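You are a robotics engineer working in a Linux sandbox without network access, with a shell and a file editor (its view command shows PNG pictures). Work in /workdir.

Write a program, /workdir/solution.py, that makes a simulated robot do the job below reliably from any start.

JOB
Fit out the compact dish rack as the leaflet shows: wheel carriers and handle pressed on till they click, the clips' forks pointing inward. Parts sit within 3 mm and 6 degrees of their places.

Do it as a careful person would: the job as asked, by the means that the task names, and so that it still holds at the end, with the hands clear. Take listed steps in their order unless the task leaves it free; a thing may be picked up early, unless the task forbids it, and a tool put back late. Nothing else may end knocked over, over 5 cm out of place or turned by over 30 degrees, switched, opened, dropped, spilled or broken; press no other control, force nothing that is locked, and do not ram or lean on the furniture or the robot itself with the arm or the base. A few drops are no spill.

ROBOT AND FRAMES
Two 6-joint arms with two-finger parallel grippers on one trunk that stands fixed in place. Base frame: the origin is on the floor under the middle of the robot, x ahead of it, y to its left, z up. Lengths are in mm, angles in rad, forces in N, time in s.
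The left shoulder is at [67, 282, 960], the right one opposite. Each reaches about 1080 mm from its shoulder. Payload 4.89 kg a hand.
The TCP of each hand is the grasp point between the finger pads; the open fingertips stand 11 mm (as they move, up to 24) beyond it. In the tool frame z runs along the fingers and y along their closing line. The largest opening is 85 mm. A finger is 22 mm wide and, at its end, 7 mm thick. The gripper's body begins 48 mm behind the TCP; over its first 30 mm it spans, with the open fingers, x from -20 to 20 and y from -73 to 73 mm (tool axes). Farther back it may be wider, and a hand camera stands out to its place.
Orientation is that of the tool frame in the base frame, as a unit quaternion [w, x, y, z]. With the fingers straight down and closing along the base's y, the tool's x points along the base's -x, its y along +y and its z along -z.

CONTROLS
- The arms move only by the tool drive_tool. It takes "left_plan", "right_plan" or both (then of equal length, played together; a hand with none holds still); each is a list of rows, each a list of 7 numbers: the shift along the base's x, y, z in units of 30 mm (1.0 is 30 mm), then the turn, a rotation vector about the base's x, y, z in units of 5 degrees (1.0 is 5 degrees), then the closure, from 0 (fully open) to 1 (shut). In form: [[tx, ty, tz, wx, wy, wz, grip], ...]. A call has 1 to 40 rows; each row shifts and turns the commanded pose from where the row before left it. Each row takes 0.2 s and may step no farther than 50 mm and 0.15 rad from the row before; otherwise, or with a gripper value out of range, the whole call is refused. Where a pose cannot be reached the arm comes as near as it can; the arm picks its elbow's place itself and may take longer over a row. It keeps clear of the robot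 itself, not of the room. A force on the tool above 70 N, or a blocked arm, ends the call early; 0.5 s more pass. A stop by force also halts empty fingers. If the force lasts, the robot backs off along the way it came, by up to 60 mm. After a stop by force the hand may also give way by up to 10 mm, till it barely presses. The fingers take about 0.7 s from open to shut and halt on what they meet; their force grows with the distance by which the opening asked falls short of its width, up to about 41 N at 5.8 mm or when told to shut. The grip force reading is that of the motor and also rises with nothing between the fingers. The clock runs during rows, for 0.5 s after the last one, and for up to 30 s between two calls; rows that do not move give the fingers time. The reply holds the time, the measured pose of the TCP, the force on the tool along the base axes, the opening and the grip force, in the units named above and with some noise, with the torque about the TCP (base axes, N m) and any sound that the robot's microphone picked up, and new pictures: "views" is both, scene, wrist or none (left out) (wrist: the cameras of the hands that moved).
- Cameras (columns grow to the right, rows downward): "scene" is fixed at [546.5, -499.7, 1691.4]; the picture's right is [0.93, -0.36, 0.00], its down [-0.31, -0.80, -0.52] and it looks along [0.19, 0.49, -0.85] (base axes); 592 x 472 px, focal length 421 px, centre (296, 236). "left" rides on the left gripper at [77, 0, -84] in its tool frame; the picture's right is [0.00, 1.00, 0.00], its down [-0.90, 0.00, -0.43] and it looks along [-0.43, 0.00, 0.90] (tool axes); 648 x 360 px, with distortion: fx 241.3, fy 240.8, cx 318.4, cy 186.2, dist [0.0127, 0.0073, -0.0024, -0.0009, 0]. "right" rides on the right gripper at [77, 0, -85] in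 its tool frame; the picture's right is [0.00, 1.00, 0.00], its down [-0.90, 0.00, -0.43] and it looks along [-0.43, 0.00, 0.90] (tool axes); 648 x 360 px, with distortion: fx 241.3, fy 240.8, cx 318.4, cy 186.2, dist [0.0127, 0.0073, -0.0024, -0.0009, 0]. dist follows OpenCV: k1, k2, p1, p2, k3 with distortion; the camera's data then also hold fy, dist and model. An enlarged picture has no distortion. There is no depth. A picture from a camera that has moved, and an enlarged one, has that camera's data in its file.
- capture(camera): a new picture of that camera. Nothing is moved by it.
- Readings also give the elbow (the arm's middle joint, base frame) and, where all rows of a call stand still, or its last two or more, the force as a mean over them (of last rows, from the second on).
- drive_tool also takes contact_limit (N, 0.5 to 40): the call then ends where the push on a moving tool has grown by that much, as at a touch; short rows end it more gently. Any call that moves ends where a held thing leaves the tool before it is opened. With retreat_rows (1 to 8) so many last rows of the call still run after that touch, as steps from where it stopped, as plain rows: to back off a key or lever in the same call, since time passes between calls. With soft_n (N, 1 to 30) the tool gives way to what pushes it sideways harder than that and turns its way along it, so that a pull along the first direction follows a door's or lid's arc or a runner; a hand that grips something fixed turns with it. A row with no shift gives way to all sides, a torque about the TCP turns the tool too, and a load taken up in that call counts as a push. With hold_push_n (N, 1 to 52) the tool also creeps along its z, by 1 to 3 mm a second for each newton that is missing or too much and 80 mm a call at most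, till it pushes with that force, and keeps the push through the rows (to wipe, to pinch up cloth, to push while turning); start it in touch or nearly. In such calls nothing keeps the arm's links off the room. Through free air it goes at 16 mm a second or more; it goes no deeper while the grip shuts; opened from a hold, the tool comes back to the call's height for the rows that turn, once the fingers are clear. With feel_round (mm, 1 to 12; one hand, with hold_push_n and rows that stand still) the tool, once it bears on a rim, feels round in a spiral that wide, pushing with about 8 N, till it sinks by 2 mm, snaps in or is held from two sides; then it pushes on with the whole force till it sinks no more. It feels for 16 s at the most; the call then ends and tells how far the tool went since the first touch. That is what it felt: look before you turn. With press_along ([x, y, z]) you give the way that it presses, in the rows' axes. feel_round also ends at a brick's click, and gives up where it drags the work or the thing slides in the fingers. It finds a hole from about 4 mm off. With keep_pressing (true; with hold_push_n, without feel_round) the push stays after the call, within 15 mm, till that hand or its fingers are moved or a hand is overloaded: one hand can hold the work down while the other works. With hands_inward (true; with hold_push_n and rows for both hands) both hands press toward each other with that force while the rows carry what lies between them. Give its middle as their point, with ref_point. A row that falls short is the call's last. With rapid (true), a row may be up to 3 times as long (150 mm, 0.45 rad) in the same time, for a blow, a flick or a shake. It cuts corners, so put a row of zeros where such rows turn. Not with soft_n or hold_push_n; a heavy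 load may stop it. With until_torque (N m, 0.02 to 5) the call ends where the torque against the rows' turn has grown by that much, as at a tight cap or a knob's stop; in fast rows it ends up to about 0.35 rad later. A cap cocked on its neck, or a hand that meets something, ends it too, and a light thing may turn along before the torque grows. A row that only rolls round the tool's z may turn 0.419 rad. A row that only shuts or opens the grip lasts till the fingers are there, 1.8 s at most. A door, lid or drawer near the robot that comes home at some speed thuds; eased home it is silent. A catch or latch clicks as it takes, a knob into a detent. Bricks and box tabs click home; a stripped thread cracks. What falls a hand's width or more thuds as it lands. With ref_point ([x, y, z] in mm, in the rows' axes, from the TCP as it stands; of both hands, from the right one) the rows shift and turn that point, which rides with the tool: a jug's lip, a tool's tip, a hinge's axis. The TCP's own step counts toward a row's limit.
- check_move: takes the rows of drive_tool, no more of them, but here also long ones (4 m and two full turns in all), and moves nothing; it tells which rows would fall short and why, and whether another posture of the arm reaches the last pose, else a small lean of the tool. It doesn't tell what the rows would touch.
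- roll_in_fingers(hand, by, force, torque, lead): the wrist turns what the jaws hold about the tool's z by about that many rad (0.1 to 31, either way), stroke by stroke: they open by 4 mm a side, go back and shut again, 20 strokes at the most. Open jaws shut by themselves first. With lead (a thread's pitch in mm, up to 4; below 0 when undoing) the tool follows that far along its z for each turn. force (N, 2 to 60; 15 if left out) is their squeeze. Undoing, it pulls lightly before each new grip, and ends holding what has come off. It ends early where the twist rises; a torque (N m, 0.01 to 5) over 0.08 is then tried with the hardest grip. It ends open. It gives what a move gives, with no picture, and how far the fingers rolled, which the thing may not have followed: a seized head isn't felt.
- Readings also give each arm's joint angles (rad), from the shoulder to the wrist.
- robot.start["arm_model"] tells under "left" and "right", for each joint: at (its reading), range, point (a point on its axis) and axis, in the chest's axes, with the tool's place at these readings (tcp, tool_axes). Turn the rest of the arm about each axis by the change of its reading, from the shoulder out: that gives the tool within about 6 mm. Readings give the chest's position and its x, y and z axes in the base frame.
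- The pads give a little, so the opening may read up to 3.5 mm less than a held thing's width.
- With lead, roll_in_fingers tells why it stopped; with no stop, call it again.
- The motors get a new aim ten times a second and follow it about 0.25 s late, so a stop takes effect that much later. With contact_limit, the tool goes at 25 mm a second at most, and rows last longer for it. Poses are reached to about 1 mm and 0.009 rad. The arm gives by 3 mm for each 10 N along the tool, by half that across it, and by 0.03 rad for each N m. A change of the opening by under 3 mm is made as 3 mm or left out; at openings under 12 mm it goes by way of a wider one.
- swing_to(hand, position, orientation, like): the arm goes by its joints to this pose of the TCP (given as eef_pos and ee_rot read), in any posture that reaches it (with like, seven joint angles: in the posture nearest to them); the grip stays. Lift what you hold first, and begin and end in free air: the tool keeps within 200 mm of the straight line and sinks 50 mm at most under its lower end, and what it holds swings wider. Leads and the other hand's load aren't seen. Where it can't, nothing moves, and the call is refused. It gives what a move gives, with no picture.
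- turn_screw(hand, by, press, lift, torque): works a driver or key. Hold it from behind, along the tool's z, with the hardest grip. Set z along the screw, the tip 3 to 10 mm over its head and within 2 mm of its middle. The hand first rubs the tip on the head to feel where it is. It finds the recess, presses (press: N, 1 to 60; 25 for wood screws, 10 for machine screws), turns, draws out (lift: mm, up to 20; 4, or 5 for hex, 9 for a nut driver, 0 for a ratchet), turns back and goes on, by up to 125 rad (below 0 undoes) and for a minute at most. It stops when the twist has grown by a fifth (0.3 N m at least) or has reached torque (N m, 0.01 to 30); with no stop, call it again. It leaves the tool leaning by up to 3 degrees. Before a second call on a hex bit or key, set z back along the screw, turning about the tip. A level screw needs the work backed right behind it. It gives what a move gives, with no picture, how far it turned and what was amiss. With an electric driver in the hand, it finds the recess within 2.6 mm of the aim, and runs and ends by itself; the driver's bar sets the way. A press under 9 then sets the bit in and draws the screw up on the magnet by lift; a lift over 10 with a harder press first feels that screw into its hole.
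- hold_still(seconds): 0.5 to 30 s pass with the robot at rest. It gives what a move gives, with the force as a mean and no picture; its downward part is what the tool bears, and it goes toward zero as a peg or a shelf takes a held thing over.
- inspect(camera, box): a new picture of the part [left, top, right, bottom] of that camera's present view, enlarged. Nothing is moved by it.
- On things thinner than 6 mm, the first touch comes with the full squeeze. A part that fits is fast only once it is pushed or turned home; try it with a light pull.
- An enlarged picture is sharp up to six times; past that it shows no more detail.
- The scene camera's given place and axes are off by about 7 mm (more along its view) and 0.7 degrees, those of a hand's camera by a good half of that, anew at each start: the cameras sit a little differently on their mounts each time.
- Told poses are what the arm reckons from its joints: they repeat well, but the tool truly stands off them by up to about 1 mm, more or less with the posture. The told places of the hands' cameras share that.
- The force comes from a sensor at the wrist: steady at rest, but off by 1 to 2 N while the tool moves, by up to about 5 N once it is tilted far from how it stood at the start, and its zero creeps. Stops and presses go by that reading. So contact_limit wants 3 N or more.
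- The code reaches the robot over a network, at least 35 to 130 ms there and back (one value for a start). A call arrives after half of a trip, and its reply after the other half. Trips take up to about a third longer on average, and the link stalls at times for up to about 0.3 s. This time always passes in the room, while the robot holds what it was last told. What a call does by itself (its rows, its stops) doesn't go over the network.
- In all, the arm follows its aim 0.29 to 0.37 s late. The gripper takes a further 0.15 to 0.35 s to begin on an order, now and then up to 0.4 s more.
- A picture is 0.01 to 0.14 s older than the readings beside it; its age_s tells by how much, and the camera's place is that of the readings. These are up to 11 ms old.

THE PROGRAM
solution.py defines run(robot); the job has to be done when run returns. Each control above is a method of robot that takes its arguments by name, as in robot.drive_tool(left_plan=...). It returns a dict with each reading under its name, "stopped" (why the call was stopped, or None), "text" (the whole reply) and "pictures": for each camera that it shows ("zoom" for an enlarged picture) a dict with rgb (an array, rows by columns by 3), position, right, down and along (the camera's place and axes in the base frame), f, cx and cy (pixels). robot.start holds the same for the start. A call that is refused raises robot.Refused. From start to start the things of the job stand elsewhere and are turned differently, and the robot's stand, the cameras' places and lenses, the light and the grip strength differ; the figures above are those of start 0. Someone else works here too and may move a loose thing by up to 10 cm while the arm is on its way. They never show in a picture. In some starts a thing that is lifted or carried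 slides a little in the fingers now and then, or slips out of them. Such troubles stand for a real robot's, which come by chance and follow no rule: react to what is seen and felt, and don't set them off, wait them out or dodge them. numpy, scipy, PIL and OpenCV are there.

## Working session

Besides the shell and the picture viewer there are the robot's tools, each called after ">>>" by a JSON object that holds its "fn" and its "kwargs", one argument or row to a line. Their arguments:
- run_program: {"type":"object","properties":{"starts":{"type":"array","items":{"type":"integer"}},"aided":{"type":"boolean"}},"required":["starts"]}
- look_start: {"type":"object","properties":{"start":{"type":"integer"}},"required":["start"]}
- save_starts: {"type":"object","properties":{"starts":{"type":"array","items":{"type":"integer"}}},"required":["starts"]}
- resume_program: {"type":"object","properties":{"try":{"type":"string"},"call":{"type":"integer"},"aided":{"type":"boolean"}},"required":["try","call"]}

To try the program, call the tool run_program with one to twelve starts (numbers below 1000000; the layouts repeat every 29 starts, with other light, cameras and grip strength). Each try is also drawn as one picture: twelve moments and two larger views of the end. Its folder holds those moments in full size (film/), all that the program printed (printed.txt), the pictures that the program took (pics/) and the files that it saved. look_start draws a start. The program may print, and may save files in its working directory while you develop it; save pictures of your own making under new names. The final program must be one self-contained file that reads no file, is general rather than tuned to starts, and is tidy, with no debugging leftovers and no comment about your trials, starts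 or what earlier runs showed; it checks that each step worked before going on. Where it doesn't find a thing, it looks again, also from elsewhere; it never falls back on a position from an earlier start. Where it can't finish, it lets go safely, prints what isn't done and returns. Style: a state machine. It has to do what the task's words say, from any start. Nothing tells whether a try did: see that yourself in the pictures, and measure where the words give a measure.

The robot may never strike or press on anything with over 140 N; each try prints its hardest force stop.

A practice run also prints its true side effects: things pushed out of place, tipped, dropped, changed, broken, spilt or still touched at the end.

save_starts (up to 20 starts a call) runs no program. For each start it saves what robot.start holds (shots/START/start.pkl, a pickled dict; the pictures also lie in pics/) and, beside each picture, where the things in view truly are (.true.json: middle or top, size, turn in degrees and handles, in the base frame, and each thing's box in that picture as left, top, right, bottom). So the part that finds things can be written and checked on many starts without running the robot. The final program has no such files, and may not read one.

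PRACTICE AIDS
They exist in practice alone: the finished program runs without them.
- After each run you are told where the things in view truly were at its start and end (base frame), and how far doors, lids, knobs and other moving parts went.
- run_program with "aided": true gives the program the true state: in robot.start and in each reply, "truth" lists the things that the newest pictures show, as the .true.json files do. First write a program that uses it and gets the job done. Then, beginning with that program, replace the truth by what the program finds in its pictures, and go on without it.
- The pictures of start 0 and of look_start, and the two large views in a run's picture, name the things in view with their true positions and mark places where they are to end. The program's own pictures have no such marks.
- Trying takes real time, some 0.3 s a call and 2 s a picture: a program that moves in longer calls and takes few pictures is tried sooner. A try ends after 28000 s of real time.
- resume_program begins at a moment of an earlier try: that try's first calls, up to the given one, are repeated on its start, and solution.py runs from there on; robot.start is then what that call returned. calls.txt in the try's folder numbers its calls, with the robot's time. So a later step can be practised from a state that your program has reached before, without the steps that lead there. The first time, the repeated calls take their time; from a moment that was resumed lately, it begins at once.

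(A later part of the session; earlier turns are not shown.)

```bash
cd /workdir; cat src/i_job.py
```

```text
# ---------------------------------------------------------------- the job

# Where the hands look from: ahead, outward, height, yaw outward and tilt forward.
OUTLOOKS = ((680, 370, 1090, 0, 0), (930, 420, 1090, -90, 15), (880, 100, 1075, 0, 12),
            (690, 60, 1060, 0, 0), (770, 60, 1040, 80, 0))
OUTLOOK_CHANGES = ((0, 0, 0, 0, 0), (-40, 50, 10, -25, 5), (-15, -30, 0, 25, 5))
WIDE_BOX, FINGER_BOX = (81, 0, 567, 270), (130, 144, 518, 360)
# Where a part is let down in turn: along the pads and across them.
PROBES = ((0, 0), (1.7, 0), (-1.7, 0), (0, 1.3), (0, -1.3), (3.4, 0), (-3.4, 0))
HARDEST_PRESS, HOLDER_DEPTH = 52.0, 21.0
MOST_TRIES, MOST_SETBACKS, MOST_MISHAPS, MOST_MOVES = 4, 3, 16, 80


class Job:
    """Each state is a method that returns the next state. A Mishap leads to recover.

    move is the pick and place under way; held is the pose of its part in the tool frame while the hand has it.
    """

    def __init__(self, robot):
        self.robot, self.scene = robot, Scene()
        self.arms = [Arm(robot, side) for side in ("left", "right")]
        self.move = self.held = self.seen_goal = None
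        self.surveys = self.vain_surveys = self.mishaps = self.moves = self.tries = self.setbacks = 0
        self.idle, self.checked, self.unsure = 0.0, False, False

    def run(self):
        state = self.survey
        while state:
            log("==", state.__name__)  #DEV
            try:
                state = state()
            except (Mishap, self.robot.Refused) as mishap:
                print("Trouble:", mishap)
                trouble(self, mishap)  #DEV
                self.mishaps += 1
                if state == self.finish:
                    break
                state = self.recover if self.mishaps < MOST_MISHAPS + 6 else self.finish
        self.report()

    # ---- moving about

    def travel(self, arm, goal):
        """Takes the hand to the goal with what it holds, after the other hand has made way."""
        for other in self.arms:
            if other is not arm and gap(other.pose, other.parked)[0] > 20:
                self.drive(other, other.parked)
        self.drive(arm, goal)

    def drive(self, arm, goal):
        holding = self.held is not None and arm is self.move.arm
        width = round(arm.width)
        points = hand_points(width, width)
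        if holding:
            points = np.concatenate([points, apply(self.held, self.move.part.kind.points)])
        arm.aim = arm.pose
        stopped = arm.follow(route(arm, Obstacles(self.scene, self.move.part if holding else None), goal, points))
        if holding and not self.grips():
            self.move.part.pose = arm.pose @ self.held
            raise Mishap("the %s slipped out" % self.move.part.kind.name)
        if stopped or gap(arm.pose, goal)[0] > 5 or gap(arm.pose, goal)[1] > 4:
            raise Mishap("the %s hand didn't get where it should" % arm.side)

    def hover_over(self, tool):
        """A pose above the move's tool pose, and the widest opening that has room there."""
        arm, obstacles = self.move.arm, Obstacles(self.scene, self.move.part)
        for opening, rise in itertools.product((FULL_OPENING, 60.0), (HOVER, HOVER + 25, HOVER + 50)):
            if np.isfinite(hand_costs(arm, obstacles, shifted(tool, (rise - 12) * Z)[None], hand_points(opening, opening), 12)):
                return shifted(tool, rise * Z), opening
        return shifted(tool, HOVER * Z), self.move.grasp.opening

    def lift(self, height=HOVER):
        arm = self.move.arm
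        arm.aim = arm.pose
        rises = [shifted(arm.pose, share * height * Z) for share in (1, 0.75, 0.5, 0.25)]
        if arm.follow([rises[np.argmax(arm.joints_for(rises)[0][:, 2] > 0.1)]], step=20):
            raise Mishap("the %s hand was stopped as it rose" % arm.side)

    def grips(self):
        width = self.move.grasp.width
        return max(width - 5, 0.4 * width) < self.move.arm.width < width + 4

    def lower(self, tool, engage, inside, touch):
        """Lets the held part down onto a seat, probing around it more widely with each try.

        Returns whether the part got in, which is when the hand comes nearer to the tool pose than inside.
        """
        arm, height = self.move.arm, engage + 4
        for offset in (1 + self.tries / 2) * np.array(PROBES) @ unit(tool[:3, :2].T * (1, 1, 0)):
            arm.settle(shifted(tool, offset + height * Z))
            arm.follow([shifted(tool, offset - 2 * Z)], contact_limit=touch)
            log_arm(arm, "probe" if offset.any() else "in", tool)  #DEV
            if arm.height_over(tool) < inside or not self.grips():
                return self.grips()
            height = max(height, arm.height_over(tool) + 3)
            arm.follow([shifted(arm.aim, (height - arm.height_over(tool)) * Z)])
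        return False

    def press(self, tool):
        """Pushes the part on in small steps, firmly if it has to click, and eases off again. Returns whether it is home."""
        arm, kind = self.move.arm, self.move.part.kind
        for _ in range(16):
            home = "snap" in arm.heard if kind.clicks else arm.height_over(tool) < 0.5
            if home or arm.force[2] - self.idle > (HARDEST_PRESS if kind.clicks else 8) or arm.height_over(tool) < -6:
                break
            if arm.follow([shifted(arm.aim, -2.5 * Z)], rest=2):
                break
            log_arm(arm, "pressed", tool)  #DEV
        if arm.force[2] - self.idle > 4:
            arm.follow([arm.pose], step=4)
            log_arm(arm, "eased", tool)  #DEV
        return "snap" in arm.heard if kind.clicks else arm.height_over(tool) < 8

    # ---- looking

    def sweep(self, arm):
        """Pictures of the table from one hand, and at first one of its fingers."""
        views, outward = [], -arm.inward
        arm.set_opening(FULL_OPENING)
        for x, y, z, yaw, tilt in np.add(OUTLOOKS, OUTLOOK_CHANGES[self.surveys % len(OUTLOOK_CHANGES)]):
            self.travel(arm, arm.drawn_back(frame(turn(Y, -tilt) @ turn(Z, yaw * outward) @ DOWN, (x, 20 + y * outward, z))))
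            views.append(arm.snap(WIDE_BOX))
            if len(views) == 1 and self.scene.rack is None:
                arm.finger_view = arm.snap(FINGER_BOX)
        return views

    def calibrate(self, sweeps):
        """Finds the rack, and by it and the fingers how each camera sits on its hand."""
        for arm, views in sweeps.items():
            calibrate(views, arm.finger_view)
        rough = self.scene.find_rack(Survey(sum(sweeps.values(), []), self.scene.table))
        if rough is None:
            raise Mishap("the rack isn't to be seen")
        racks = []
        for arm, views in sweeps.items():
            rack = fit_pose(views, Body(RACK, rough), [], RACK_SPREAD, 8)[0]
            for _ in range(3):
                rack, fit = calibrate(views, arm.finger_view, rack)
            log("calibrated", arm.side, rack[:3, 3], fit.support, (inverse(arm.told_mount) @ views[0].mount)[:3, 3])  #DEV
            arm.mount = views[0].mount
            racks.append(rack)
        rack = np.mean(racks, axis=0)
        self.scene.rack = frame(turn(Z, np.degrees(np.arctan2(rack[1, 0], rack[0, 0]))), rack[:3, 3])
        self.scene.table = rack[2, 3]

    def look_at(self, pose, margin=25.0):
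        """A picture of the move's part at this pose, and the other things around there."""
        part = self.move.part
        return self.move.arm.look_at(apply(pose, part.kind.corners), margin), self.scene.bodies(part, near=pose[:3, 3])

    def measure_hold(self):
        """Finds how the part sits in the fingers."""
        kind, tool = self.move.part.kind, self.move.arm.pose
        view, scenery = self.look_at(tool @ self.held)
        pose, fit = fit_held(view, kind, tool @ self.held, scenery)
        show(view, Body(kind.solids, tool @ self.held), pose, fit, scenery)  #DEV
        if fit.support > 0.4:
            self.held = inverse(tool) @ pose

    def measure_seat(self):
        """Finds where the move's goal is as this hand sees it."""
        kind, goal = self.move.part.kind, self.move.goal
        host = self.scene.host_of(kind)
        view, scenery = self.look_at(goal, 45.0)
        scenery = [body for body in scenery if body.solids is not host.solids] + [Body(kind.solids, view.tool @ self.held)]
        pose, fit = fit_pose([view], host, scenery, NEAR_SPREAD, 4)
        show(view, host, pose, fit, scenery)  #DEV
        if fit.support < 0.42:
            raise Mishap("the seat of the %s isn't where it should be" % kind.name)
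        self.seen_goal = pose @ inverse(host.pose) @ goal

    # ---- states

    def survey(self):
        """Looks over the table with both hands, from other places each time until a part has been fitted."""
        try:
            sweeps = {arm: self.sweep(arm) for arm in self.arms}
        finally:
            self.surveys += 1
        if self.scene.rack is None:
            self.calibrate(sweeps)
        for views in sweeps.values():
            self.scene.align(views)
        self.scene.take_stock(Survey(sum(sweeps.values(), []), self.scene.table))
        log_stock(self.scene)  #DEV
        self.checked, self.unsure = True, False
        return self.choose

    def choose(self):
        """Plans the next move for the leaflet's first unfinished step."""
        self.move = None
        kind = next((kind for kind in LEAFLET_ORDER if self.scene.empty_seats(kind)), None)
        if self.unsure or (kind is None and not self.checked):
            return self.survey
        if kind is None:
            return self.finish
        if self.mishaps >= MOST_MISHAPS or self.moves >= MOST_MOVES:
            return self.finish
        parts = self.scene.loose(kind)
        self.move = next_move(self.scene, self.arms, kind) if parts else None
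        if self.move is None:
            drags = filter(None, (next_drag(self.scene, self.arms, part) for part in parts))
            self.move = min(drags, key=lambda move: move.cost, default=None)
        if self.move is None:
            self.vain_surveys += 1
            return self.survey if self.vain_surveys <= len(OUTLOOK_CHANGES) else self.finish
        self.moves, self.tries, self.setbacks, self.checked = self.moves + 1, 0, 0, False
        log_move(self.move)  #DEV
        return self.approach

    def approach(self):
        """Measures the part from just above it."""
        _, part, arm, grasp, _, _ = self.move
        expected = part.pose
        hover, opening = self.hover_over(expected @ grasp.tool)
        arm.set_opening(opening)
        self.travel(arm, hover)
        view, scenery = self.look_at(expected)
        fit = self.scene.locate([view], part, scenery)
        show(view, Body(part.kind.solids, expected), part.pose, fit, scenery)  #DEV
        if fit.support < 0.45:
            raise Mishap("the %s isn't where it was seen" % part.kind.name)
        if max(gap(part.pose, expected)) > 4:
            return self.choose
        return self.grasp if grasp.width else self.drag

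    def grasp(self):
        """Takes the part. Where the fingertips come close to the table, they find its top by touch."""
        _, part, arm, grasp, _, _ = self.move
        tool = part.pose @ grasp.tool
        clearance = apply(tool, hand_points(grasp.width, grasp.opening))[:, 2].min() - self.scene.table
        arm.set_opening(grasp.opening)
        arm.settle(shifted(tool, arm.height_over(tool) * Z))
        arm.follow([tool], contact_limit=6)
        log_arm(arm, "down", tool)  #DEV
        if arm.height_over(tool) > 3.5:
            raise Mishap("the fingers met something above the " + part.kind.name)
        if clearance < 4 and not part.propped:
            arm.follow([shifted(tool, -(clearance + 5) * Z)], step=1.2, contact_limit=3)
            log_arm(arm, "table", tool)  #DEV
            arm.follow([shifted(arm.aim, (0.7 + fingertip(grasp.width) - fingertip(grasp.opening)) * Z)])
        arm.set_opening(0)
        log_arm(arm, "shut", tool)  #DEV
        if not self.grips():
            raise Mishap("the fingers missed the " + part.kind.name)
        self.held = inverse(arm.pose) @ part.pose
        self.lift()
        return self.carry

    def drag(self):
        """Slides a part under the shut fingertips to where it can be grasped."""
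        _, part, arm, grasp, goal, _ = self.move
        tool = part.pose @ grasp.tool
        arm.set_opening(0)
        arm.settle(shifted(tool, arm.height_over(tool) * Z))
        arm.follow([shifted(tool, -4 * Z)], contact_limit=4)
        log_arm(arm, "touch", tool)  #DEV
        if abs(arm.height_over(tool)) > 3.5:
            raise Mishap("the fingertips didn't find the top of the " + part.kind.name)
        shift = (goal[:3, 3] - part.pose[:3, 3]) * (1, 1, 0)
        arm.follow([shifted(arm.aim, shift)], step=8, hold_push_n=5, press_along=[0, 0, -1])
        log_arm(arm, "dragged", shifted(tool, shift))  #DEV
        self.lift()
        self.move, self.surveys = None, 0
        return self.survey

    def carry(self):
        """Takes the part to just above its goal and checks how it sits in the fingers."""
        _, part, arm, _, goal, seat = self.move
        kind, before = part.kind, self.held
        height = kind.engage + GAP if seat is not None else HOLDER_DEPTH + GAP
        self.travel(arm, shifted(goal, height * Z) @ inverse(self.held))
        self.measure_hold()
        if kind.offset(self.held, before) > 10 and self.tries < MOST_TRIES - 1:
            self.tries += 1
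            return self.carry
        return self.set_down if seat is None else self.insert

    def set_down(self):
        """Puts the part on the table, or back into what it stood in."""
        _, part, arm, _, goal, _ = self.move
        tool = goal @ inverse(self.held)
        if part.propped and goal is part.pose:
            if not self.lower(tool, HOLDER_DEPTH, HOLDER_DEPTH / 2, 4):
                raise Mishap("the %s doesn't go back where it was" % part.kind.name)
            return self.release
        arm.settle(shifted(tool, arm.height_over(tool) * Z))
        arm.follow([shifted(tool, -6 * Z)], contact_limit=4)
        log_arm(arm, "set", tool)  #DEV
        if arm.height_over(tool) > 7:
            rows, columns = cells_of(apply(goal, part.kind.points))
            self.scene.strangers[:, rows, columns] = arm.height_over(tool)
            raise Mishap("something is in the way of setting down the " + part.kind.name)
        part.pose, part.propped = part.kind.settled(arm.pose @ self.held, self.scene.table), False
        return self.release

    def insert(self):
        """Puts the part onto its seat and presses it home."""
        _, part, arm, _, goal, seat = self.move
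        kind, self.idle = part.kind, arm.force[2]
        self.measure_seat()
        tool = self.seen_goal @ inverse(self.held)
        arm.heard.clear()
        if self.lower(tool, kind.engage, kind.engage - 3.5 if kind.clicks else kind.engage / 2, kind.touch):
            part.pose, part.propped, part.seat = goal, False, seat
            return self.release if self.press(tool) else self.push
        self.tries += 1
        if self.tries >= MOST_TRIES:
            raise Mishap("the %s doesn't go onto its seat" % kind.name)
        return self.carry

    def push(self):
        """Pushes a part that sticks on its seat home with the shut fingertips. Pulling it off would lift the rack."""
        _, part, arm, grasp, _, _ = self.move
        self.held = None
        arm.set_opening(grasp.opening)
        self.lift()
        arm.set_opening(0)
        tool = fingertips_on(apply(self.seen_goal, part.kind.corners[:, 2].max() * Z), arm.pose[:3, :3])
        arm.settle(shifted(tool, arm.height_over(tool) * Z))
        arm.follow([tool], contact_limit=part.kind.touch)
        log_arm(arm, "pushed", tool)  #DEV
        part.stuck = not self.press(tool)
        self.lift()
        return self.verify

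    def release(self):
        _, _, arm, grasp, _, seat = self.move
        self.held = None
        arm.set_opening(grasp.opening)
        self.lift()
        return self.choose if seat is None else self.verify

    def verify(self):
        """Looks whether the part sits on its seat. In doubt, a survey decides."""
        _, part, arm, _, _, _ = self.move
        if np.isfinite(hand_costs(arm, Obstacles(self.scene), arm.pose[None], hand_points(FULL_OPENING, FULL_OPENING), 0)):
            arm.set_opening(FULL_OPENING)
        view, scenery = self.look_at(self.seen_goal)
        pose, fit = fit_pose([view], Body(part.kind.solids, self.seen_goal), scenery, FITTED_SPREAD, 8, 3)
        show(view, Body(part.kind.solids, self.seen_goal), pose, fit, scenery)  #DEV
        self.move, self.surveys, self.vain_surveys = None, 0, 0
        if fit.support < 0.55 or part.kind.offset(pose, self.seen_goal) > OFF_SEAT:
            raise Mishap("the %s doesn't seem to sit right" % part.kind.name)
        return self.choose

    def recover(self):
        """Sets down what the hand still holds; otherwise looks at everything anew. The pose that failed is shunned."""
        if self.move is None:
            return self.survey
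        _, part, arm, grasp, goal, _ = self.move
        self.setbacks, self.unsure = self.setbacks + 1, True
        if self.held is None:
            arm.snags.append(part.pose @ grasp.tool)
        elif self.grips() and self.setbacks <= MOST_SETBACKS:
            arm.snags.append(goal @ grasp.tool)
            self.move, self.tries = way_out(self.scene, self.arms, self.move), 0
            self.lift(GAP)
            return self.carry
        self.let_go()
        try:
            self.lift()
        finally:
            self.move = None
        return self.survey

    def let_go(self):
        """Opens the hand, after lowering what it holds until that rests on something."""
        _, part, arm, grasp, _, _ = self.move
        if self.held is not None and self.grips():
            drop = apply(arm.pose @ self.held, part.kind.corners)[:, 2].min() - self.scene.table
            arm.aim = arm.pose
            arm.follow([shifted(arm.pose, -(drop + 3) * Z)], contact_limit=4)
            part.pose, part.propped = arm.pose @ self.held, True
        self.held = None
        arm.set_opening(max(grasp.opening, arm.opening))

    def finish(self):
        if self.move is not None:
            self.let_go()
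        for arm in self.arms:
            self.drive(arm, arm.parked)

    def report(self):
        undone = ["%d x %s" % (len(self.scene.empty_seats(kind)), kind.name) for kind in LEAFLET_ORDER if self.scene.empty_seats(kind)]
        undone += ["a %s that isn't pressed home" % part.kind.name for part in self.scene.parts if part.stuck]
        print("Not done: " + ", ".join(undone) if undone else "The rack is fitted out.")


def run(robot):
    Job(robot).run()
```

```bash
cd /workdir; cat src/h_plan.py src/g_scene.py
```

```text
# ---------------------------------------------------------------- planning

HOVER, GAP, REGRASP_COST = 60.0, 14.0, 3.0

# One pick and place. goal is the part's pose after it; seat is None if that is on the table.
Move = namedtuple("Move", "cost part arm grasp goal seat")


def tilt_of(tools):
    return np.degrees(np.arccos(np.clip(-tools[..., 2, 2], -1, 1)))


def hand_costs(arm, obstacles, tools, points, rise=HOVER):
    """What speaks against having the hand at these poses and rising from them; infinite where it can't."""
    joints, within = arm.joints_for(tools)
    above, also = arm.joints_for(shifted(tools, rise * Z))
    rows, costs = np.flatnonzero(within & also), np.full(len(tools), np.inf)
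    strain = ramp(np.minimum(joints[rows, 2], above[rows, 2]), 0.55, 0.15) + ramp(np.abs(joints[rows, 5]), 2.8, 3.0)
    snags = sum(np.abs((tools[rows] - snag)[:, :3] / (0.15, 0.15, 0.15, 8)).max(axis=(1, 2)) < 1 for snag in arm.snags)
    costs[rows] = (tilt_of(tools[rows]) / 40) ** 2 + 2 * strain + 3 * snags + obstacles.cost(arm, joints[rows], points)
    return costs


class Planner:
    """Finds the next move for one kind of part. A hold is one arm with one grasp."""

    def __init__(self, scene, kind, holds):
        self.scene, self.kind, self.holds = scene, kind, holds

    def costs(self, obstacles, poses, rests, rise=HOVER):
        """For each pose of the part and each hold, the cost of having the hand there."""
        costs = np.full((len(poses), len(self.holds)), np.inf)
        for column, (arm, grasp) in enumerate(self.holds):
            rows = np.flatnonzero(np.take(grasp.fits, rests))
            if len(rows):
                points = hand_points(grasp.width, grasp.opening)
                costs[rows, column] = grasp.cost / 2 + hand_costs(arm, obstacles, poses[rows] @ grasp.tool, points, rise)
        return costs

    def at_part(self, obstacles, part):
        return self.costs(obstacles, part.pose[None], [self.kind.rest_of(part.pose)])[0]

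    def at_seats(self, obstacles):
        """The empty seats, the poses that the part may have on them, and their costs."""
        host = self.scene.host_of(self.kind).pose
        seats, poses = zip(*[(seat, host @ self.kind.seats[seat] @ twin)
                             for seat in self.scene.empty_seats(self.kind) for twin in self.kind.twins])
        lean = np.array([tilt_of(poses[0] @ grasp.tool) for _, grasp in self.holds])
        costs = self.costs(obstacles, np.array(poses), [0] * len(poses), self.kind.engage + GAP)
        return seats, poses, costs + np.where(lean < self.kind.lean, 2 * (lean / self.kind.lean) ** 2, np.inf)

    def on_table(self, obstacles):
        """Poses for setting the part down, at the roomiest place of each patch of table near the rack, and their costs."""
        room = obstacles.room * np.all(np.abs(PLACES - self.scene.rack[:2, 3]) < (220, 480), axis=-1)
        patches = np.arange(CELLS[0])[:, None] // 25 * CELLS[1] + np.arange(CELLS[1]) // 25
        places = [PLACES[cell] for cell in ndimage.maximum_position(room, patches, np.unique(patches[room > 20]))]
        poses, rests, cramped = [], [], []
        for index, rest in self.kind.steady_rests():
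            centred = shifted(rest, middle_of(Body(self.kind.solids, rest)) * (-1, -1, 0))
            turned = np.array([frame(turn(Z, yaw), self.scene.table * Z) @ centred for yaw in range(0, 360, 15)])
            for place in places:
                placed = shifted(turned, np.r_[place, 0])
                least = obstacles.room[cells_of(apply_each(placed, self.kind.points))].min(axis=1)
                poses += list(placed[least > 11])
                rests += [index] * np.sum(least > 11)
                cramped += list(ramp(least[least > 11], 35, 10))
        poses = np.reshape(poses, (-1, 4, 4))
        return poses, self.costs(obstacles, poses, np.array(rests, int)) + 0.5 * np.reshape(cramped, (-1, 1))

    def by_table(self, obstacles):
        """For each hold: what is left to pay if the part is set down and taken anew, and where to set it down."""
        poses, costs = self.on_table(obstacles)
        if not len(poses):
            return np.full(len(self.holds), np.inf), [None] * len(self.holds)
        left = to_seat = self.at_seats(obstacles)[2].min(axis=0)
        for _ in range(4):
            onward = costs + REGRASP_COST + (costs + left).min(axis=1, keepdims=True)
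            left = np.minimum(to_seat, onward.min(axis=0))
        return onward.min(axis=0), poses[onward.argmin(axis=0)]

    def best_move(self, parts):
        """The first move of the cheapest way to get one of these parts onto a seat, or None."""
        moves, picks = [], []
        for part in parts:
            obstacles = Obstacles(self.scene, part)
            picks.append(self.at_part(obstacles, part))
            seats, poses, costs = self.at_seats(obstacles)
            row, column = np.unravel_index((costs + picks[-1]).argmin(), costs.shape)
            moves.append(Move(costs[row, column] + picks[-1][column], part, *self.holds[column], poses[row], seats[row]))
        if min(move.cost for move in moves) > REGRASP_COST + 2.5 and np.isfinite(picks).any():
            left, goals = self.by_table(Obstacles(self.scene, parts[0] if len(parts) == 1 else None))
            for part, pick in zip(parts, picks):
                column = (pick + left).argmin()
                moves.append(Move(pick[column] + left[column], part, *self.holds[column], goals[column], None))
        best = min(moves, key=lambda move: move.cost)
        return best if np.isfinite(best.cost) else None


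def next_move(scene, arms, kind):
    """Plans with the usual grasps, and also with the best spare ones if those hardly get at any part."""
    holds, parts = list(itertools.product(arms, kind.grasps)), scene.loose(kind)
    picks = [Planner(scene, kind, holds).at_part(Obstacles(scene, part), part).min() for part in parts]
    move = Planner(scene, kind, holds).best_move(parts) if min(picks) < 5 else None
    if move is None:
        for part in parts:
            spare = list(itertools.product(arms, kind.spare_grasps(kind.rest_of(part.pose))))
            costs = Planner(scene, kind, spare).at_part(Obstacles(scene, part), part)
            holds += [spare[k] for k in costs.argsort()[:8] if np.isfinite(costs[k])]
        move = Planner(scene, kind, holds).best_move(parts)
    return move


def way_out(scene, arms, move):
    """The move that sets a held part down where it is best taken anew, or else back where it was."""
    kind = move.part.kind
    holds = [*itertools.product(arms, kind.grasps), (move.arm, move.grasp)]
    left, goals = Planner(scene, kind, holds).by_table(Obstacles(scene, move.part))
    return move._replace(goal=goals[-1] if np.isfinite(left[-1]) else move.part.pose, seat=None)


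def fingertips_on(spot, R):
    """The tool pose, so turned, in which the shut fingertips bear on a spot from above."""
    points = hand_points(0, 0) @ R.T
    return frame(R, spot - points[points[:, 2] < points[:, 2].min() + 0.5].mean(axis=0))


def fingertip_holds(scene, arm, part):
    """The best few poses in which the shut fingertips bear on a low, level face of the part, and their costs."""
    window, relief = scene.relief(part.body)
    level = (relief > 0) & (relief < 25) & (cv2.erode(relief, disc(2), borderValue=0) > cv2.dilate(relief, disc(6)) - 0.5)
    if not level.any():
        return []
    spots = spread_out(np.dstack([PLACES[window], scene.table + relief])[level], 12)
    points, (x, y, _) = hand_points(0, 0), spots[0] - arm.base
    tools = []
    for side, tilt, roll in itertools.product((-25, 0, 25), range(0, 41, 5), range(0, 360, 15)):
        R = turn(Z, np.degrees(np.arctan2(y, x)) + side) @ turn(Y, -tilt) @ turn(Z, roll) @ DOWN
        bearing = fingertips_on(0, R)
        tools += [shifted(bearing, spot) for spot in spots]
    tools = np.array(tools)
    offset = np.linalg.norm(apply_each(tools, [fingertip(0) * Z])[:, 0] - middle_of(part.body), axis=1)
    costs = hand_costs(arm, Obstacles(scene), shifted(tools, 4 * Z), points) + offset / 25
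    return [(tools[k], costs[k]) for k in costs.argsort()[:30] if np.isfinite(costs[k])]


def next_drag(scene, arms, part):
    """A move that slides a part under the shut fingertips to where it is easier to grasp, or None."""
    kind, obstacles = part.kind, Obstacles(scene, part)
    shifts = np.array([[turn(Z, way) @ X * length for length in range(10, 171, 10)] for way in range(0, 360, 15)])
    points, centre = apply(part.pose, kind.points), middle_of(part.body)
    room = obstacles.room[cells_of(points + shifts[:, :, None])].min(axis=-1)
    free = np.minimum.accumulate(room, axis=1) >= np.clip(obstacles.room[cells_of(points)].min() - 2, 1, 8)
    if not free.any():
        return None
    planner, ends = Planner(scene, kind, list(itertools.product(arms, kind.grasps))), np.full(free.shape, np.inf)
    ends[free] = 0.01 * np.min([np.linalg.norm(centre + shifts[free] - arm.base, axis=1) for arm in arms], axis=0)
    for yaw in (-0.35, 0, 0.35):
        poses = np.array([twist(np.r_[shift, yaw * Z], centre) @ part.pose for shift in shifts[free]])
        ends[free] += planner.costs(obstacles, poses, [kind.rest_of(part.pose)] * len(poses)).min(axis=1).clip(0, 8) / 3
    ends[:, :2] = np.inf
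    moves = []
    for arm in arms:
        for tool, cost in fingertip_holds(scene, arm, part):
            along = np.full(free.shape, np.inf)
            along[free] = hand_costs(arm, obstacles, np.array([shifted(tool, s) for s in shifts[free]]), hand_points(0, 0))
            costs = (cost + np.maximum.accumulate(along, axis=1)) / 2 + ends
            best = np.unravel_index(costs.argmin(), costs.shape)
            grasp = Grasp(inverse(part.pose) @ tool, 0, 0, 0, ())
            moves.append(Move(costs[best], part, arm, grasp, shifted(part.pose, shifts[best]), None))
    return min((move for move in moves if np.isfinite(move.cost)), key=lambda move: move.cost, default=None)


def climb(arm, pose, points, level):
    """Poses that lead up till all the points are above the level, drawing back where the arm is too short."""
    poses, rise = [pose], level - apply(pose, points)[:, 2].min()
    for step in np.diff(np.linspace(0, rise, int(np.ceil(max(rise, 0) / 25)) + 1)):
        poses.append(arm.drawn_back(shifted(poses[-1], step * Z)))
    return poses


def route(arm, obstacles, goal, points):
    """Poses that lead up, across and down to the goal, with a short halt at each corner."""
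    for level in obstacles.table + np.array([105, 145, 190, 240, 300, 360]):
        up, down = (climb(arm, pose, points, level) for pose in (arm.pose, goal))
        start, end = arm.joints_for([up[-1], down[-1]])[0]
        across = np.linspace(start, end, int(np.abs((end - start) / (0.04, 0.06, 0.07, 0.1, 0.1, 0.12)).max()) + 2)
        slanting = [pose for leg in (up, down) for pose in leg if np.any(pose[:2, 3] != leg[0][:2, 3])]
        if obstacles.passable(arm, across, points) and not (
                slanting and np.isinf(obstacles.cost(arm, arm.joints_for(slanting)[0], points)).any()):
            return up[1:] + list(arm.links(across)[0]) + down[::-1]
    raise Mishap("the %s arm finds no free way" % arm.side)


# ---------------------------------------------------------------- what stands on the table

LOOSE_SPREAD = (3, 3, 0.7, 0.003, 0.003, 0.07)
LEANING_SPREAD = (2, 2, 1.0, 0.025, 0.025, 0.03)
TUMBLED_SPREAD = (6, 6, 5, 0.15, 0.15, 0.15)
FITTED_SPREAD = (2, 2, 2, 0.02, 0.02, 0.02)
RACK_SPREAD = (4, 4, 1.5, 0.001, 0.001, 0.02)
MOVED_SPREAD = (8, 8, 4, 0.025, 0.025, 0.04)
NEAR_SPREAD = (1.5, 1.5, 1.0, 0.003, 0.003, 0.005)
HELD_SPREAD = (2.0, 0.5, 2.0, 0.012, 0.06, 0.02)
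SLIPPED_SPREAD = (6.0, 0.5, 6.0, 0.015, 0.25, 0.02)
SIDEWAYS_SPREAD = (0.1, 0.6, 0.1, 0.012, 0.001, 0.02)
OFF_SEAT = 5.0


class Part:
    """A part and where it is. seat is the number of its seat once it is fitted; a propped part doesn't lie on the table."""

    def __init__(self, kind, pose, propped=False):
        self.kind, self.pose, self.propped, self.seat, self.stuck = kind, pose, propped, None, False

    @property
    def body(self):
        return Body(self.kind.solids, self.pose)

    def touches(self, body):
        return np.sum(depth_inside(body.solids, apply(inverse(body.pose) @ self.pose, self.kind.points)) > -1) > 10


def right_way_up(kind, pose, views, scenery):
    """The pose, or the one turned over if this is the handle and its marks say so."""
    if kind is not HANDLE:
        return pose
    kept, turned = (mark_evidence(views, Body(kind.solids, T), HANDLE_MARKS, scenery) for T in (pose, pose @ TURNED_OVER))
    return pose @ TURNED_OVER if turned > kept + 0.2 else pose


def swung_to_tip(view, pose, corner):
    """A held divider's pose, swung between the pads till this lower corner lies where its narrow side is seen to end."""
    strip = view.project(apply(pose, corner + np.arange(55, -70, -0.5)[:, None] * Z))[0]
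    light = light_of(view.colours(strip[None]))[0]
    change = np.abs(light[12:] - light[:-12])
    first = np.argmax(change > 0.2)
    tip = strip[first + 6 + change[first:first + 12].argmax()]
    swings = [twist(np.r_[0, 0, 0, angle * view.tool[:3, 1]], view.tool[:3, 3]) @ pose for angle in np.arange(-0.3, 0.3, 0.002)]
    return min(swings, key=lambda T: np.linalg.norm(view.project(apply(T, corner))[0] - tip)) if change[first] > 0.2 else pose


def fit_held(view, kind, pose, scenery):
    """Measures a part in the fingers. A divider that is seen edge-on shows little but its tip."""
    body, axes = Body(kind.solids, pose), {"axes": view.tool[:3, :3], "centre": view.tool[:3, 3]}
    eye = apply(inverse(pose), view.eye)
    if kind is DIVIDER and abs(eye[0]) < 10 and abs(eye[1]) > 40:
        pose = swung_to_tip(view, fit_pose([view], body, scenery, SIDEWAYS_SPREAD, 3, **axes)[0], 25.5 * np.sign(eye[1]) * Y)
        return fit_pose([view], Body(kind.solids, pose), scenery, HELD_SPREAD, **axes)
    pose, fit = fit_pose([view], body, scenery, HELD_SPREAD, 10, 5, **axes)
    if fit.support < 0.8:
        slipped, better = fit_far_off([view], body, scenery, SLIPPED_SPREAD, **axes)
        if better.support > 0.6 and better.lead_over(fit) > 0.2:
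            return slipped, better
    return pose, fit


class Scene:
    def __init__(self):
        self.table = 740.0
        self.rack = self.holder = None
        self.top, self.strangers = np.ones(CELLS, np.uint8), np.zeros((2, *CELLS), np.float32)
        self.parts, self.lost, self.reliefs = [], [], {}

    def fixtures(self):
        return [Body(solids, pose) for solids, pose in ((RACK, self.rack), (HOLDER, self.holder)) if pose is not None]

    def bodies(self, without=None, near=None):
        """Everything known, or only what lies near a point."""
        parts = [p for p in self.parts if p is not without and (near is None or np.linalg.norm(p.pose[:2, 3] - near[:2]) < 230)]
        return self.fixtures() + [p.body for p in parts]

    def loose(self, kind=None):
        return [p for p in self.parts if p.seat is None and kind in (None, p.kind)]

    def fitted(self, kind):
        return [p for p in self.parts if p.seat is not None and p.kind is kind]

    def host_of(self, kind):
        """The body that parts of this kind go onto, if it is in place."""
        if kind.host is None:
            return Body(RACK, self.rack)
        return next((p.body for p in self.fitted(kind.host)), None)

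    def empty_seats(self, kind):
        return sorted(set(range(len(kind.seats))) - {p.seat for p in self.fitted(kind)})

    def missing(self, kind):
        return len(self.empty_seats(kind)) - len(self.loose(kind))

    def find_rack(self, survey):
        """Its rough pose. The posts and the handle's plate tell its ends apart."""
        for _, rough in survey.candidates(RACK, np.eye(4), 1, period=180):
            pose, fit = fit_pose(survey.views, Body(RACK, rough), [], RACK_SPREAD, 12)
            if fit.support > 0.35:
                return max((pose, pose @ HALF_TURN), key=lambda T: fit_pose(
                    survey.views, Body(RACK[-7:], T), [Body(RACK[:-7], T)], (1, 1, 1, 1e-3, 1e-3, 1e-3))[1].support)
        return None

    def align(self, views):
        """Shifts one hand's views so that they show the rack where it is known to be, unless the rack has moved."""
        fitted = [part for part in self.parts if part.seat is not None]
        rack, fit = fit_pose(views, Body(RACK, self.rack), [part.body for part in fitted], NEAR_SPREAD, 4)
        log("  aligned", rack[:3, 3] - self.rack[:3, 3], round(fit.support, 2))  #DEV
        if fit.support < 0.45:
            moved, better = fit_far_off(views, Body(RACK, self.rack), [], MOVED_SPREAD)
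            if better.lead_over(fit) > 0.1:
                for part in fitted:
                    part.pose = moved @ inverse(self.rack) @ part.pose
                self.rack = rack = moved
        for view in views:
            view.tool = self.rack @ inverse(rack) @ view.tool

    def find_holder(self, survey):
        """The block that the dividers stand in, as long as one of them is left there."""
        found = [(0.5, self.holder)]
        for slot, period in zip(HOLDER_SLOTS, (360, 180)):
            stocked = HOLDER + [Solid(apply(slot, s.corners), s.tint, s.radius) for s in DIVIDER.solids]
            for _, rough in survey.candidates(stocked, np.eye(4), 7, period, "white"):
                if not Part(DIVIDER, rough).touches(Body(RACK, self.rack)):
                    pose, fit = fit_pose(survey.views, Body(stocked, rough), [Body(RACK, self.rack)], LOOSE_SPREAD, 9)
                    found.append((fit.support, pose))
        return max(found, key=lambda f: f[0])[1]

    def fit_tumbled(self, views, kind, rough, scenery):
        """The pose and fit of a part that may lie any way, and whether it is propped up rather than level on the table."""
        pose, fit = fit_far_off(views, Body(kind.solids, rough), scenery, TUMBLED_SPREAD)
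        level, level_fit = fit_pose(views, Body(kind.solids, kind.settled(pose, self.table)), scenery, LOOSE_SPREAD, 4)
        return (pose, fit, True) if fit.lead_over(level_fit) > 0.1 else (level, level_fit, False)

    def locate(self, views, part, scenery):
        """Measures a loose part. One that doesn't fit as it is thought to lie may be leaning on something."""
        spread = LEANING_SPREAD if part.propped else LOOSE_SPREAD
        pose, fit = fit_pose(views, part.body, scenery, spread, 10, 5 if len(views) == 1 else 1)
        if fit.support < 0.8:
            other, better, propped = self.fit_tumbled(views, part.kind, part.pose, scenery)
            if better.support > 0.6 and better.lead_over(fit) > 0.15:
                pose, fit, part.propped = other, better, propped
        part.pose = right_way_up(part.kind, pose, views, scenery)
        return fit

    def sightings(self, survey, propped):
        """Everything that may be a part that lies on the table or is propped up in one of these poses, with a score."""
        fixed = self.bodies()
        for part in propped:
            part.pose, fit = fit_pose(survey.views, part.body, fixed, LEANING_SPREAD, 6)
            yield fit.support * likeness(survey.views, part.body, fixed), part
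        for kind in LEAFLET_ORDER:
            count = len(self.empty_seats(kind))
            for rank, rest in enumerate(kind.looks if count else ()):
                period = 360 // len(kind.twins) if abs(rest[2, 2]) > 0.9 else 360
                for merit, rough in survey.candidates(kind.solids, rest, count + 3, period):
                    pose, fit = fit_pose(survey.views, Body(kind.solids, rough), fixed, LOOSE_SPREAD, 9)
                    score = 0.93 ** rank * np.sqrt(merit) * fit.support * likeness(survey.views, Body(kind.solids, pose), fixed)
                    yield score, Part(kind, pose)

    def odd_sightings(self, views, kind):
        """Everything that may be a lost part of this kind that fell onto other things, with a score."""
        near = np.any([np.linalg.norm(PLACES - p.pose[:2, 3], axis=-1) < 260 for p in self.lost if p.kind is kind], axis=0)
        unfurnished = depth_within(~opened(self.strangers[1] > 0, 45)) > 12
        known = self.bodies()
        survey = Survey(views, self.table, [Body([s for s in b.solids if s.tint != "wood"], b.pose) for b in known])
        ground = cv2.dilate(self.heights(known), disc(4))
        for merit, rough in survey.fillings(kind, ground, near & unfurnished & (survey.top > 0), 10):
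            pose, fit, propped = self.fit_tumbled(views, kind, rough, known)
            log("  odd", kind.name, round(merit, 2), rough[:3, 3].round(), round(fit.support, 2))  #DEV
            yield 0.8 * fit.support * likeness(views, Body(kind.solids, pose), known), Part(kind, pose, propped)

    def admit(self, sightings, least):
        """Takes the best sightings for parts, as long as they are wanted and their place is free."""
        for score, part in sorted(sightings, key=lambda sighting: -sighting[0]):
            rivals = [p.body for p in self.parts if p.kind is part.kind] if part.propped else self.bodies()
            if score > least and self.missing(part.kind) and not any(map(part.touches, rivals)):
                part.score = score  #DEV
                self.parts.append(part)

    def check_fitted(self, views):
        """Counts a fitted part as loose again if it isn't seen on its seat."""
        fitted = [p for p in self.parts if p.seat is not None]
        for part in fitted:
            scenery = self.fixtures() + [p.body for p in fitted if p is not part]
            pose, fit = fit_pose(views, part.body, scenery, FITTED_SPREAD, 6)
            if fit.support < 0.65:
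                other, better = fit_far_off(views, part.body, scenery, TUMBLED_SPREAD)
                pose, fit = (other, better) if better.lead_over(fit) > 0.15 else (pose, fit)
            log("  fitted", part.kind.name, part.seat, round(part.kind.offset(pose, part.pose), 1), round(fit.support, 2), fit.count)  #DEV
            if fit.support < 0.3 or part.kind.offset(pose, part.pose) > (part.kind.engage if part.kind.clicks else OFF_SEAT):
                part.pose, part.propped, part.seat, part.stuck = pose, True, None, False

    def take_stock(self, survey):
        """Replaces the loose parts and the unknown obstacles by what the survey shows."""
        self.check_fitted(survey.views)
        before = self.loose()
        propped = [Part(p.kind, p.pose, propped=True) for p in before if p.propped]
        self.parts = [p for p in self.parts if p.seat is not None]
        self.holder = self.find_holder(survey)
        if self.holder is not None:
            propped += [Part(DIVIDER, self.holder @ slot, propped=True) for slot in HOLDER_SLOTS]
        sightings = list(self.sightings(survey, propped))
        self.admit(sightings, 0.45)
        self.lost = [p for p in self.lost + before if self.missing(p.kind) and not any(p.touches(q.body) for q in self.loose(p.kind))]
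        self.admit(sightings + [s for kind in {p.kind for p in self.lost} for s in self.odd_sightings(survey.views, kind)], 0.3)
        for part in self.loose():
            self.locate(survey.views, part, self.bodies(part, near=part.pose[:3, 3]))
        self.top, self.strangers = survey.top, np.array(survey.strangers(self.bodies()))

    def relief(self, body):
        """The cells that a body covers, and its heights above the table there."""
        key = id(body.solids), body.pose.tobytes()
        if key not in self.reliefs:
            rows, columns = cells_of(apply(body.pose, corners_of(body.solids)))
            window = np.s_[rows.min():rows.max() + 1, columns.min():columns.max() + 1]
            above = np.insert(PLACES[window], 2, self.table + 500, axis=-1)
            drop = first_hit(body, above.reshape(-1, 3), -Z)[0].reshape(above.shape[:2])
            self.reliefs[key] = window, np.maximum(500 - drop, 0)
        return self.reliefs[key]

    def heights(self, bodies):
        heights = np.zeros(CELLS, np.float32)
        for window, relief in map(self.relief, bodies):
            heights[window] = np.maximum(heights[window], relief)
        return heights


class Obstacles:
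    """Height maps of all but one part. Whatever is above them can also go straight up."""

    def __init__(self, scene, without=None):
        self.table = scene.table
        heights, possible = np.maximum(scene.strangers[0], scene.heights(scene.bodies(without))), scene.strangers[1]
        self.tight, self.roomy, self.ample = (self.grown(heights, margin) for margin in (2.0, 9.0, 20.0))
        self.doubtful = self.grown(possible, 6.0)
        self.wide = self.table + cv2.dilate(heights, np.ones((41, 41), np.uint8))
        self.room = np.minimum(depth_within(heights == 0), depth_within(scene.top > 0))

    def grown(self, heights, margin):
        heights = cv2.dilate(heights, disc(margin))
        return self.table + heights + margin * (heights > 0)

    def placed(self, arm, joints, points):
        """Cells and heights of points in the tool frame, and whether the links behind the hand are clear."""
        poses, (bend, end, inner, outer) = arm.links(joints)
        points = apply_each(poses.astype(np.float32), points.astype(np.float32))
        links = np.stack([outer, inner, (inner + end) / 2, end, 1.3 * end - 0.3 * inner, 0.8 * end + 0.2 * bend], axis=1)
        return cells_of(points), points[..., 2], (links[..., 2] - 62 > self.wide[cells_of(links)]).all(axis=1)

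    def cost(self, arm, joints, points):
        """How close the arm and these points come to things; infinite where they touch."""
        cells, height, clear = self.placed(arm, joints, points)
        close = (height < self.roomy[cells]).sum(axis=1)
        cost = 1.5 * ramp(close, -10, 40) * (close > 0) + 3.0 * (height < self.doubtful[cells]).any(axis=1)
        return np.where(clear & (height > self.tight[cells]).all(axis=1), cost, np.inf)

    def passable(self, arm, joints, points):
        """Whether there is room enough to move through these postures at speed."""
        cells, height, clear = self.placed(arm, joints, points)
        return clear.all() and (height > np.maximum(self.ample[cells], self.table + 20)).all()
```

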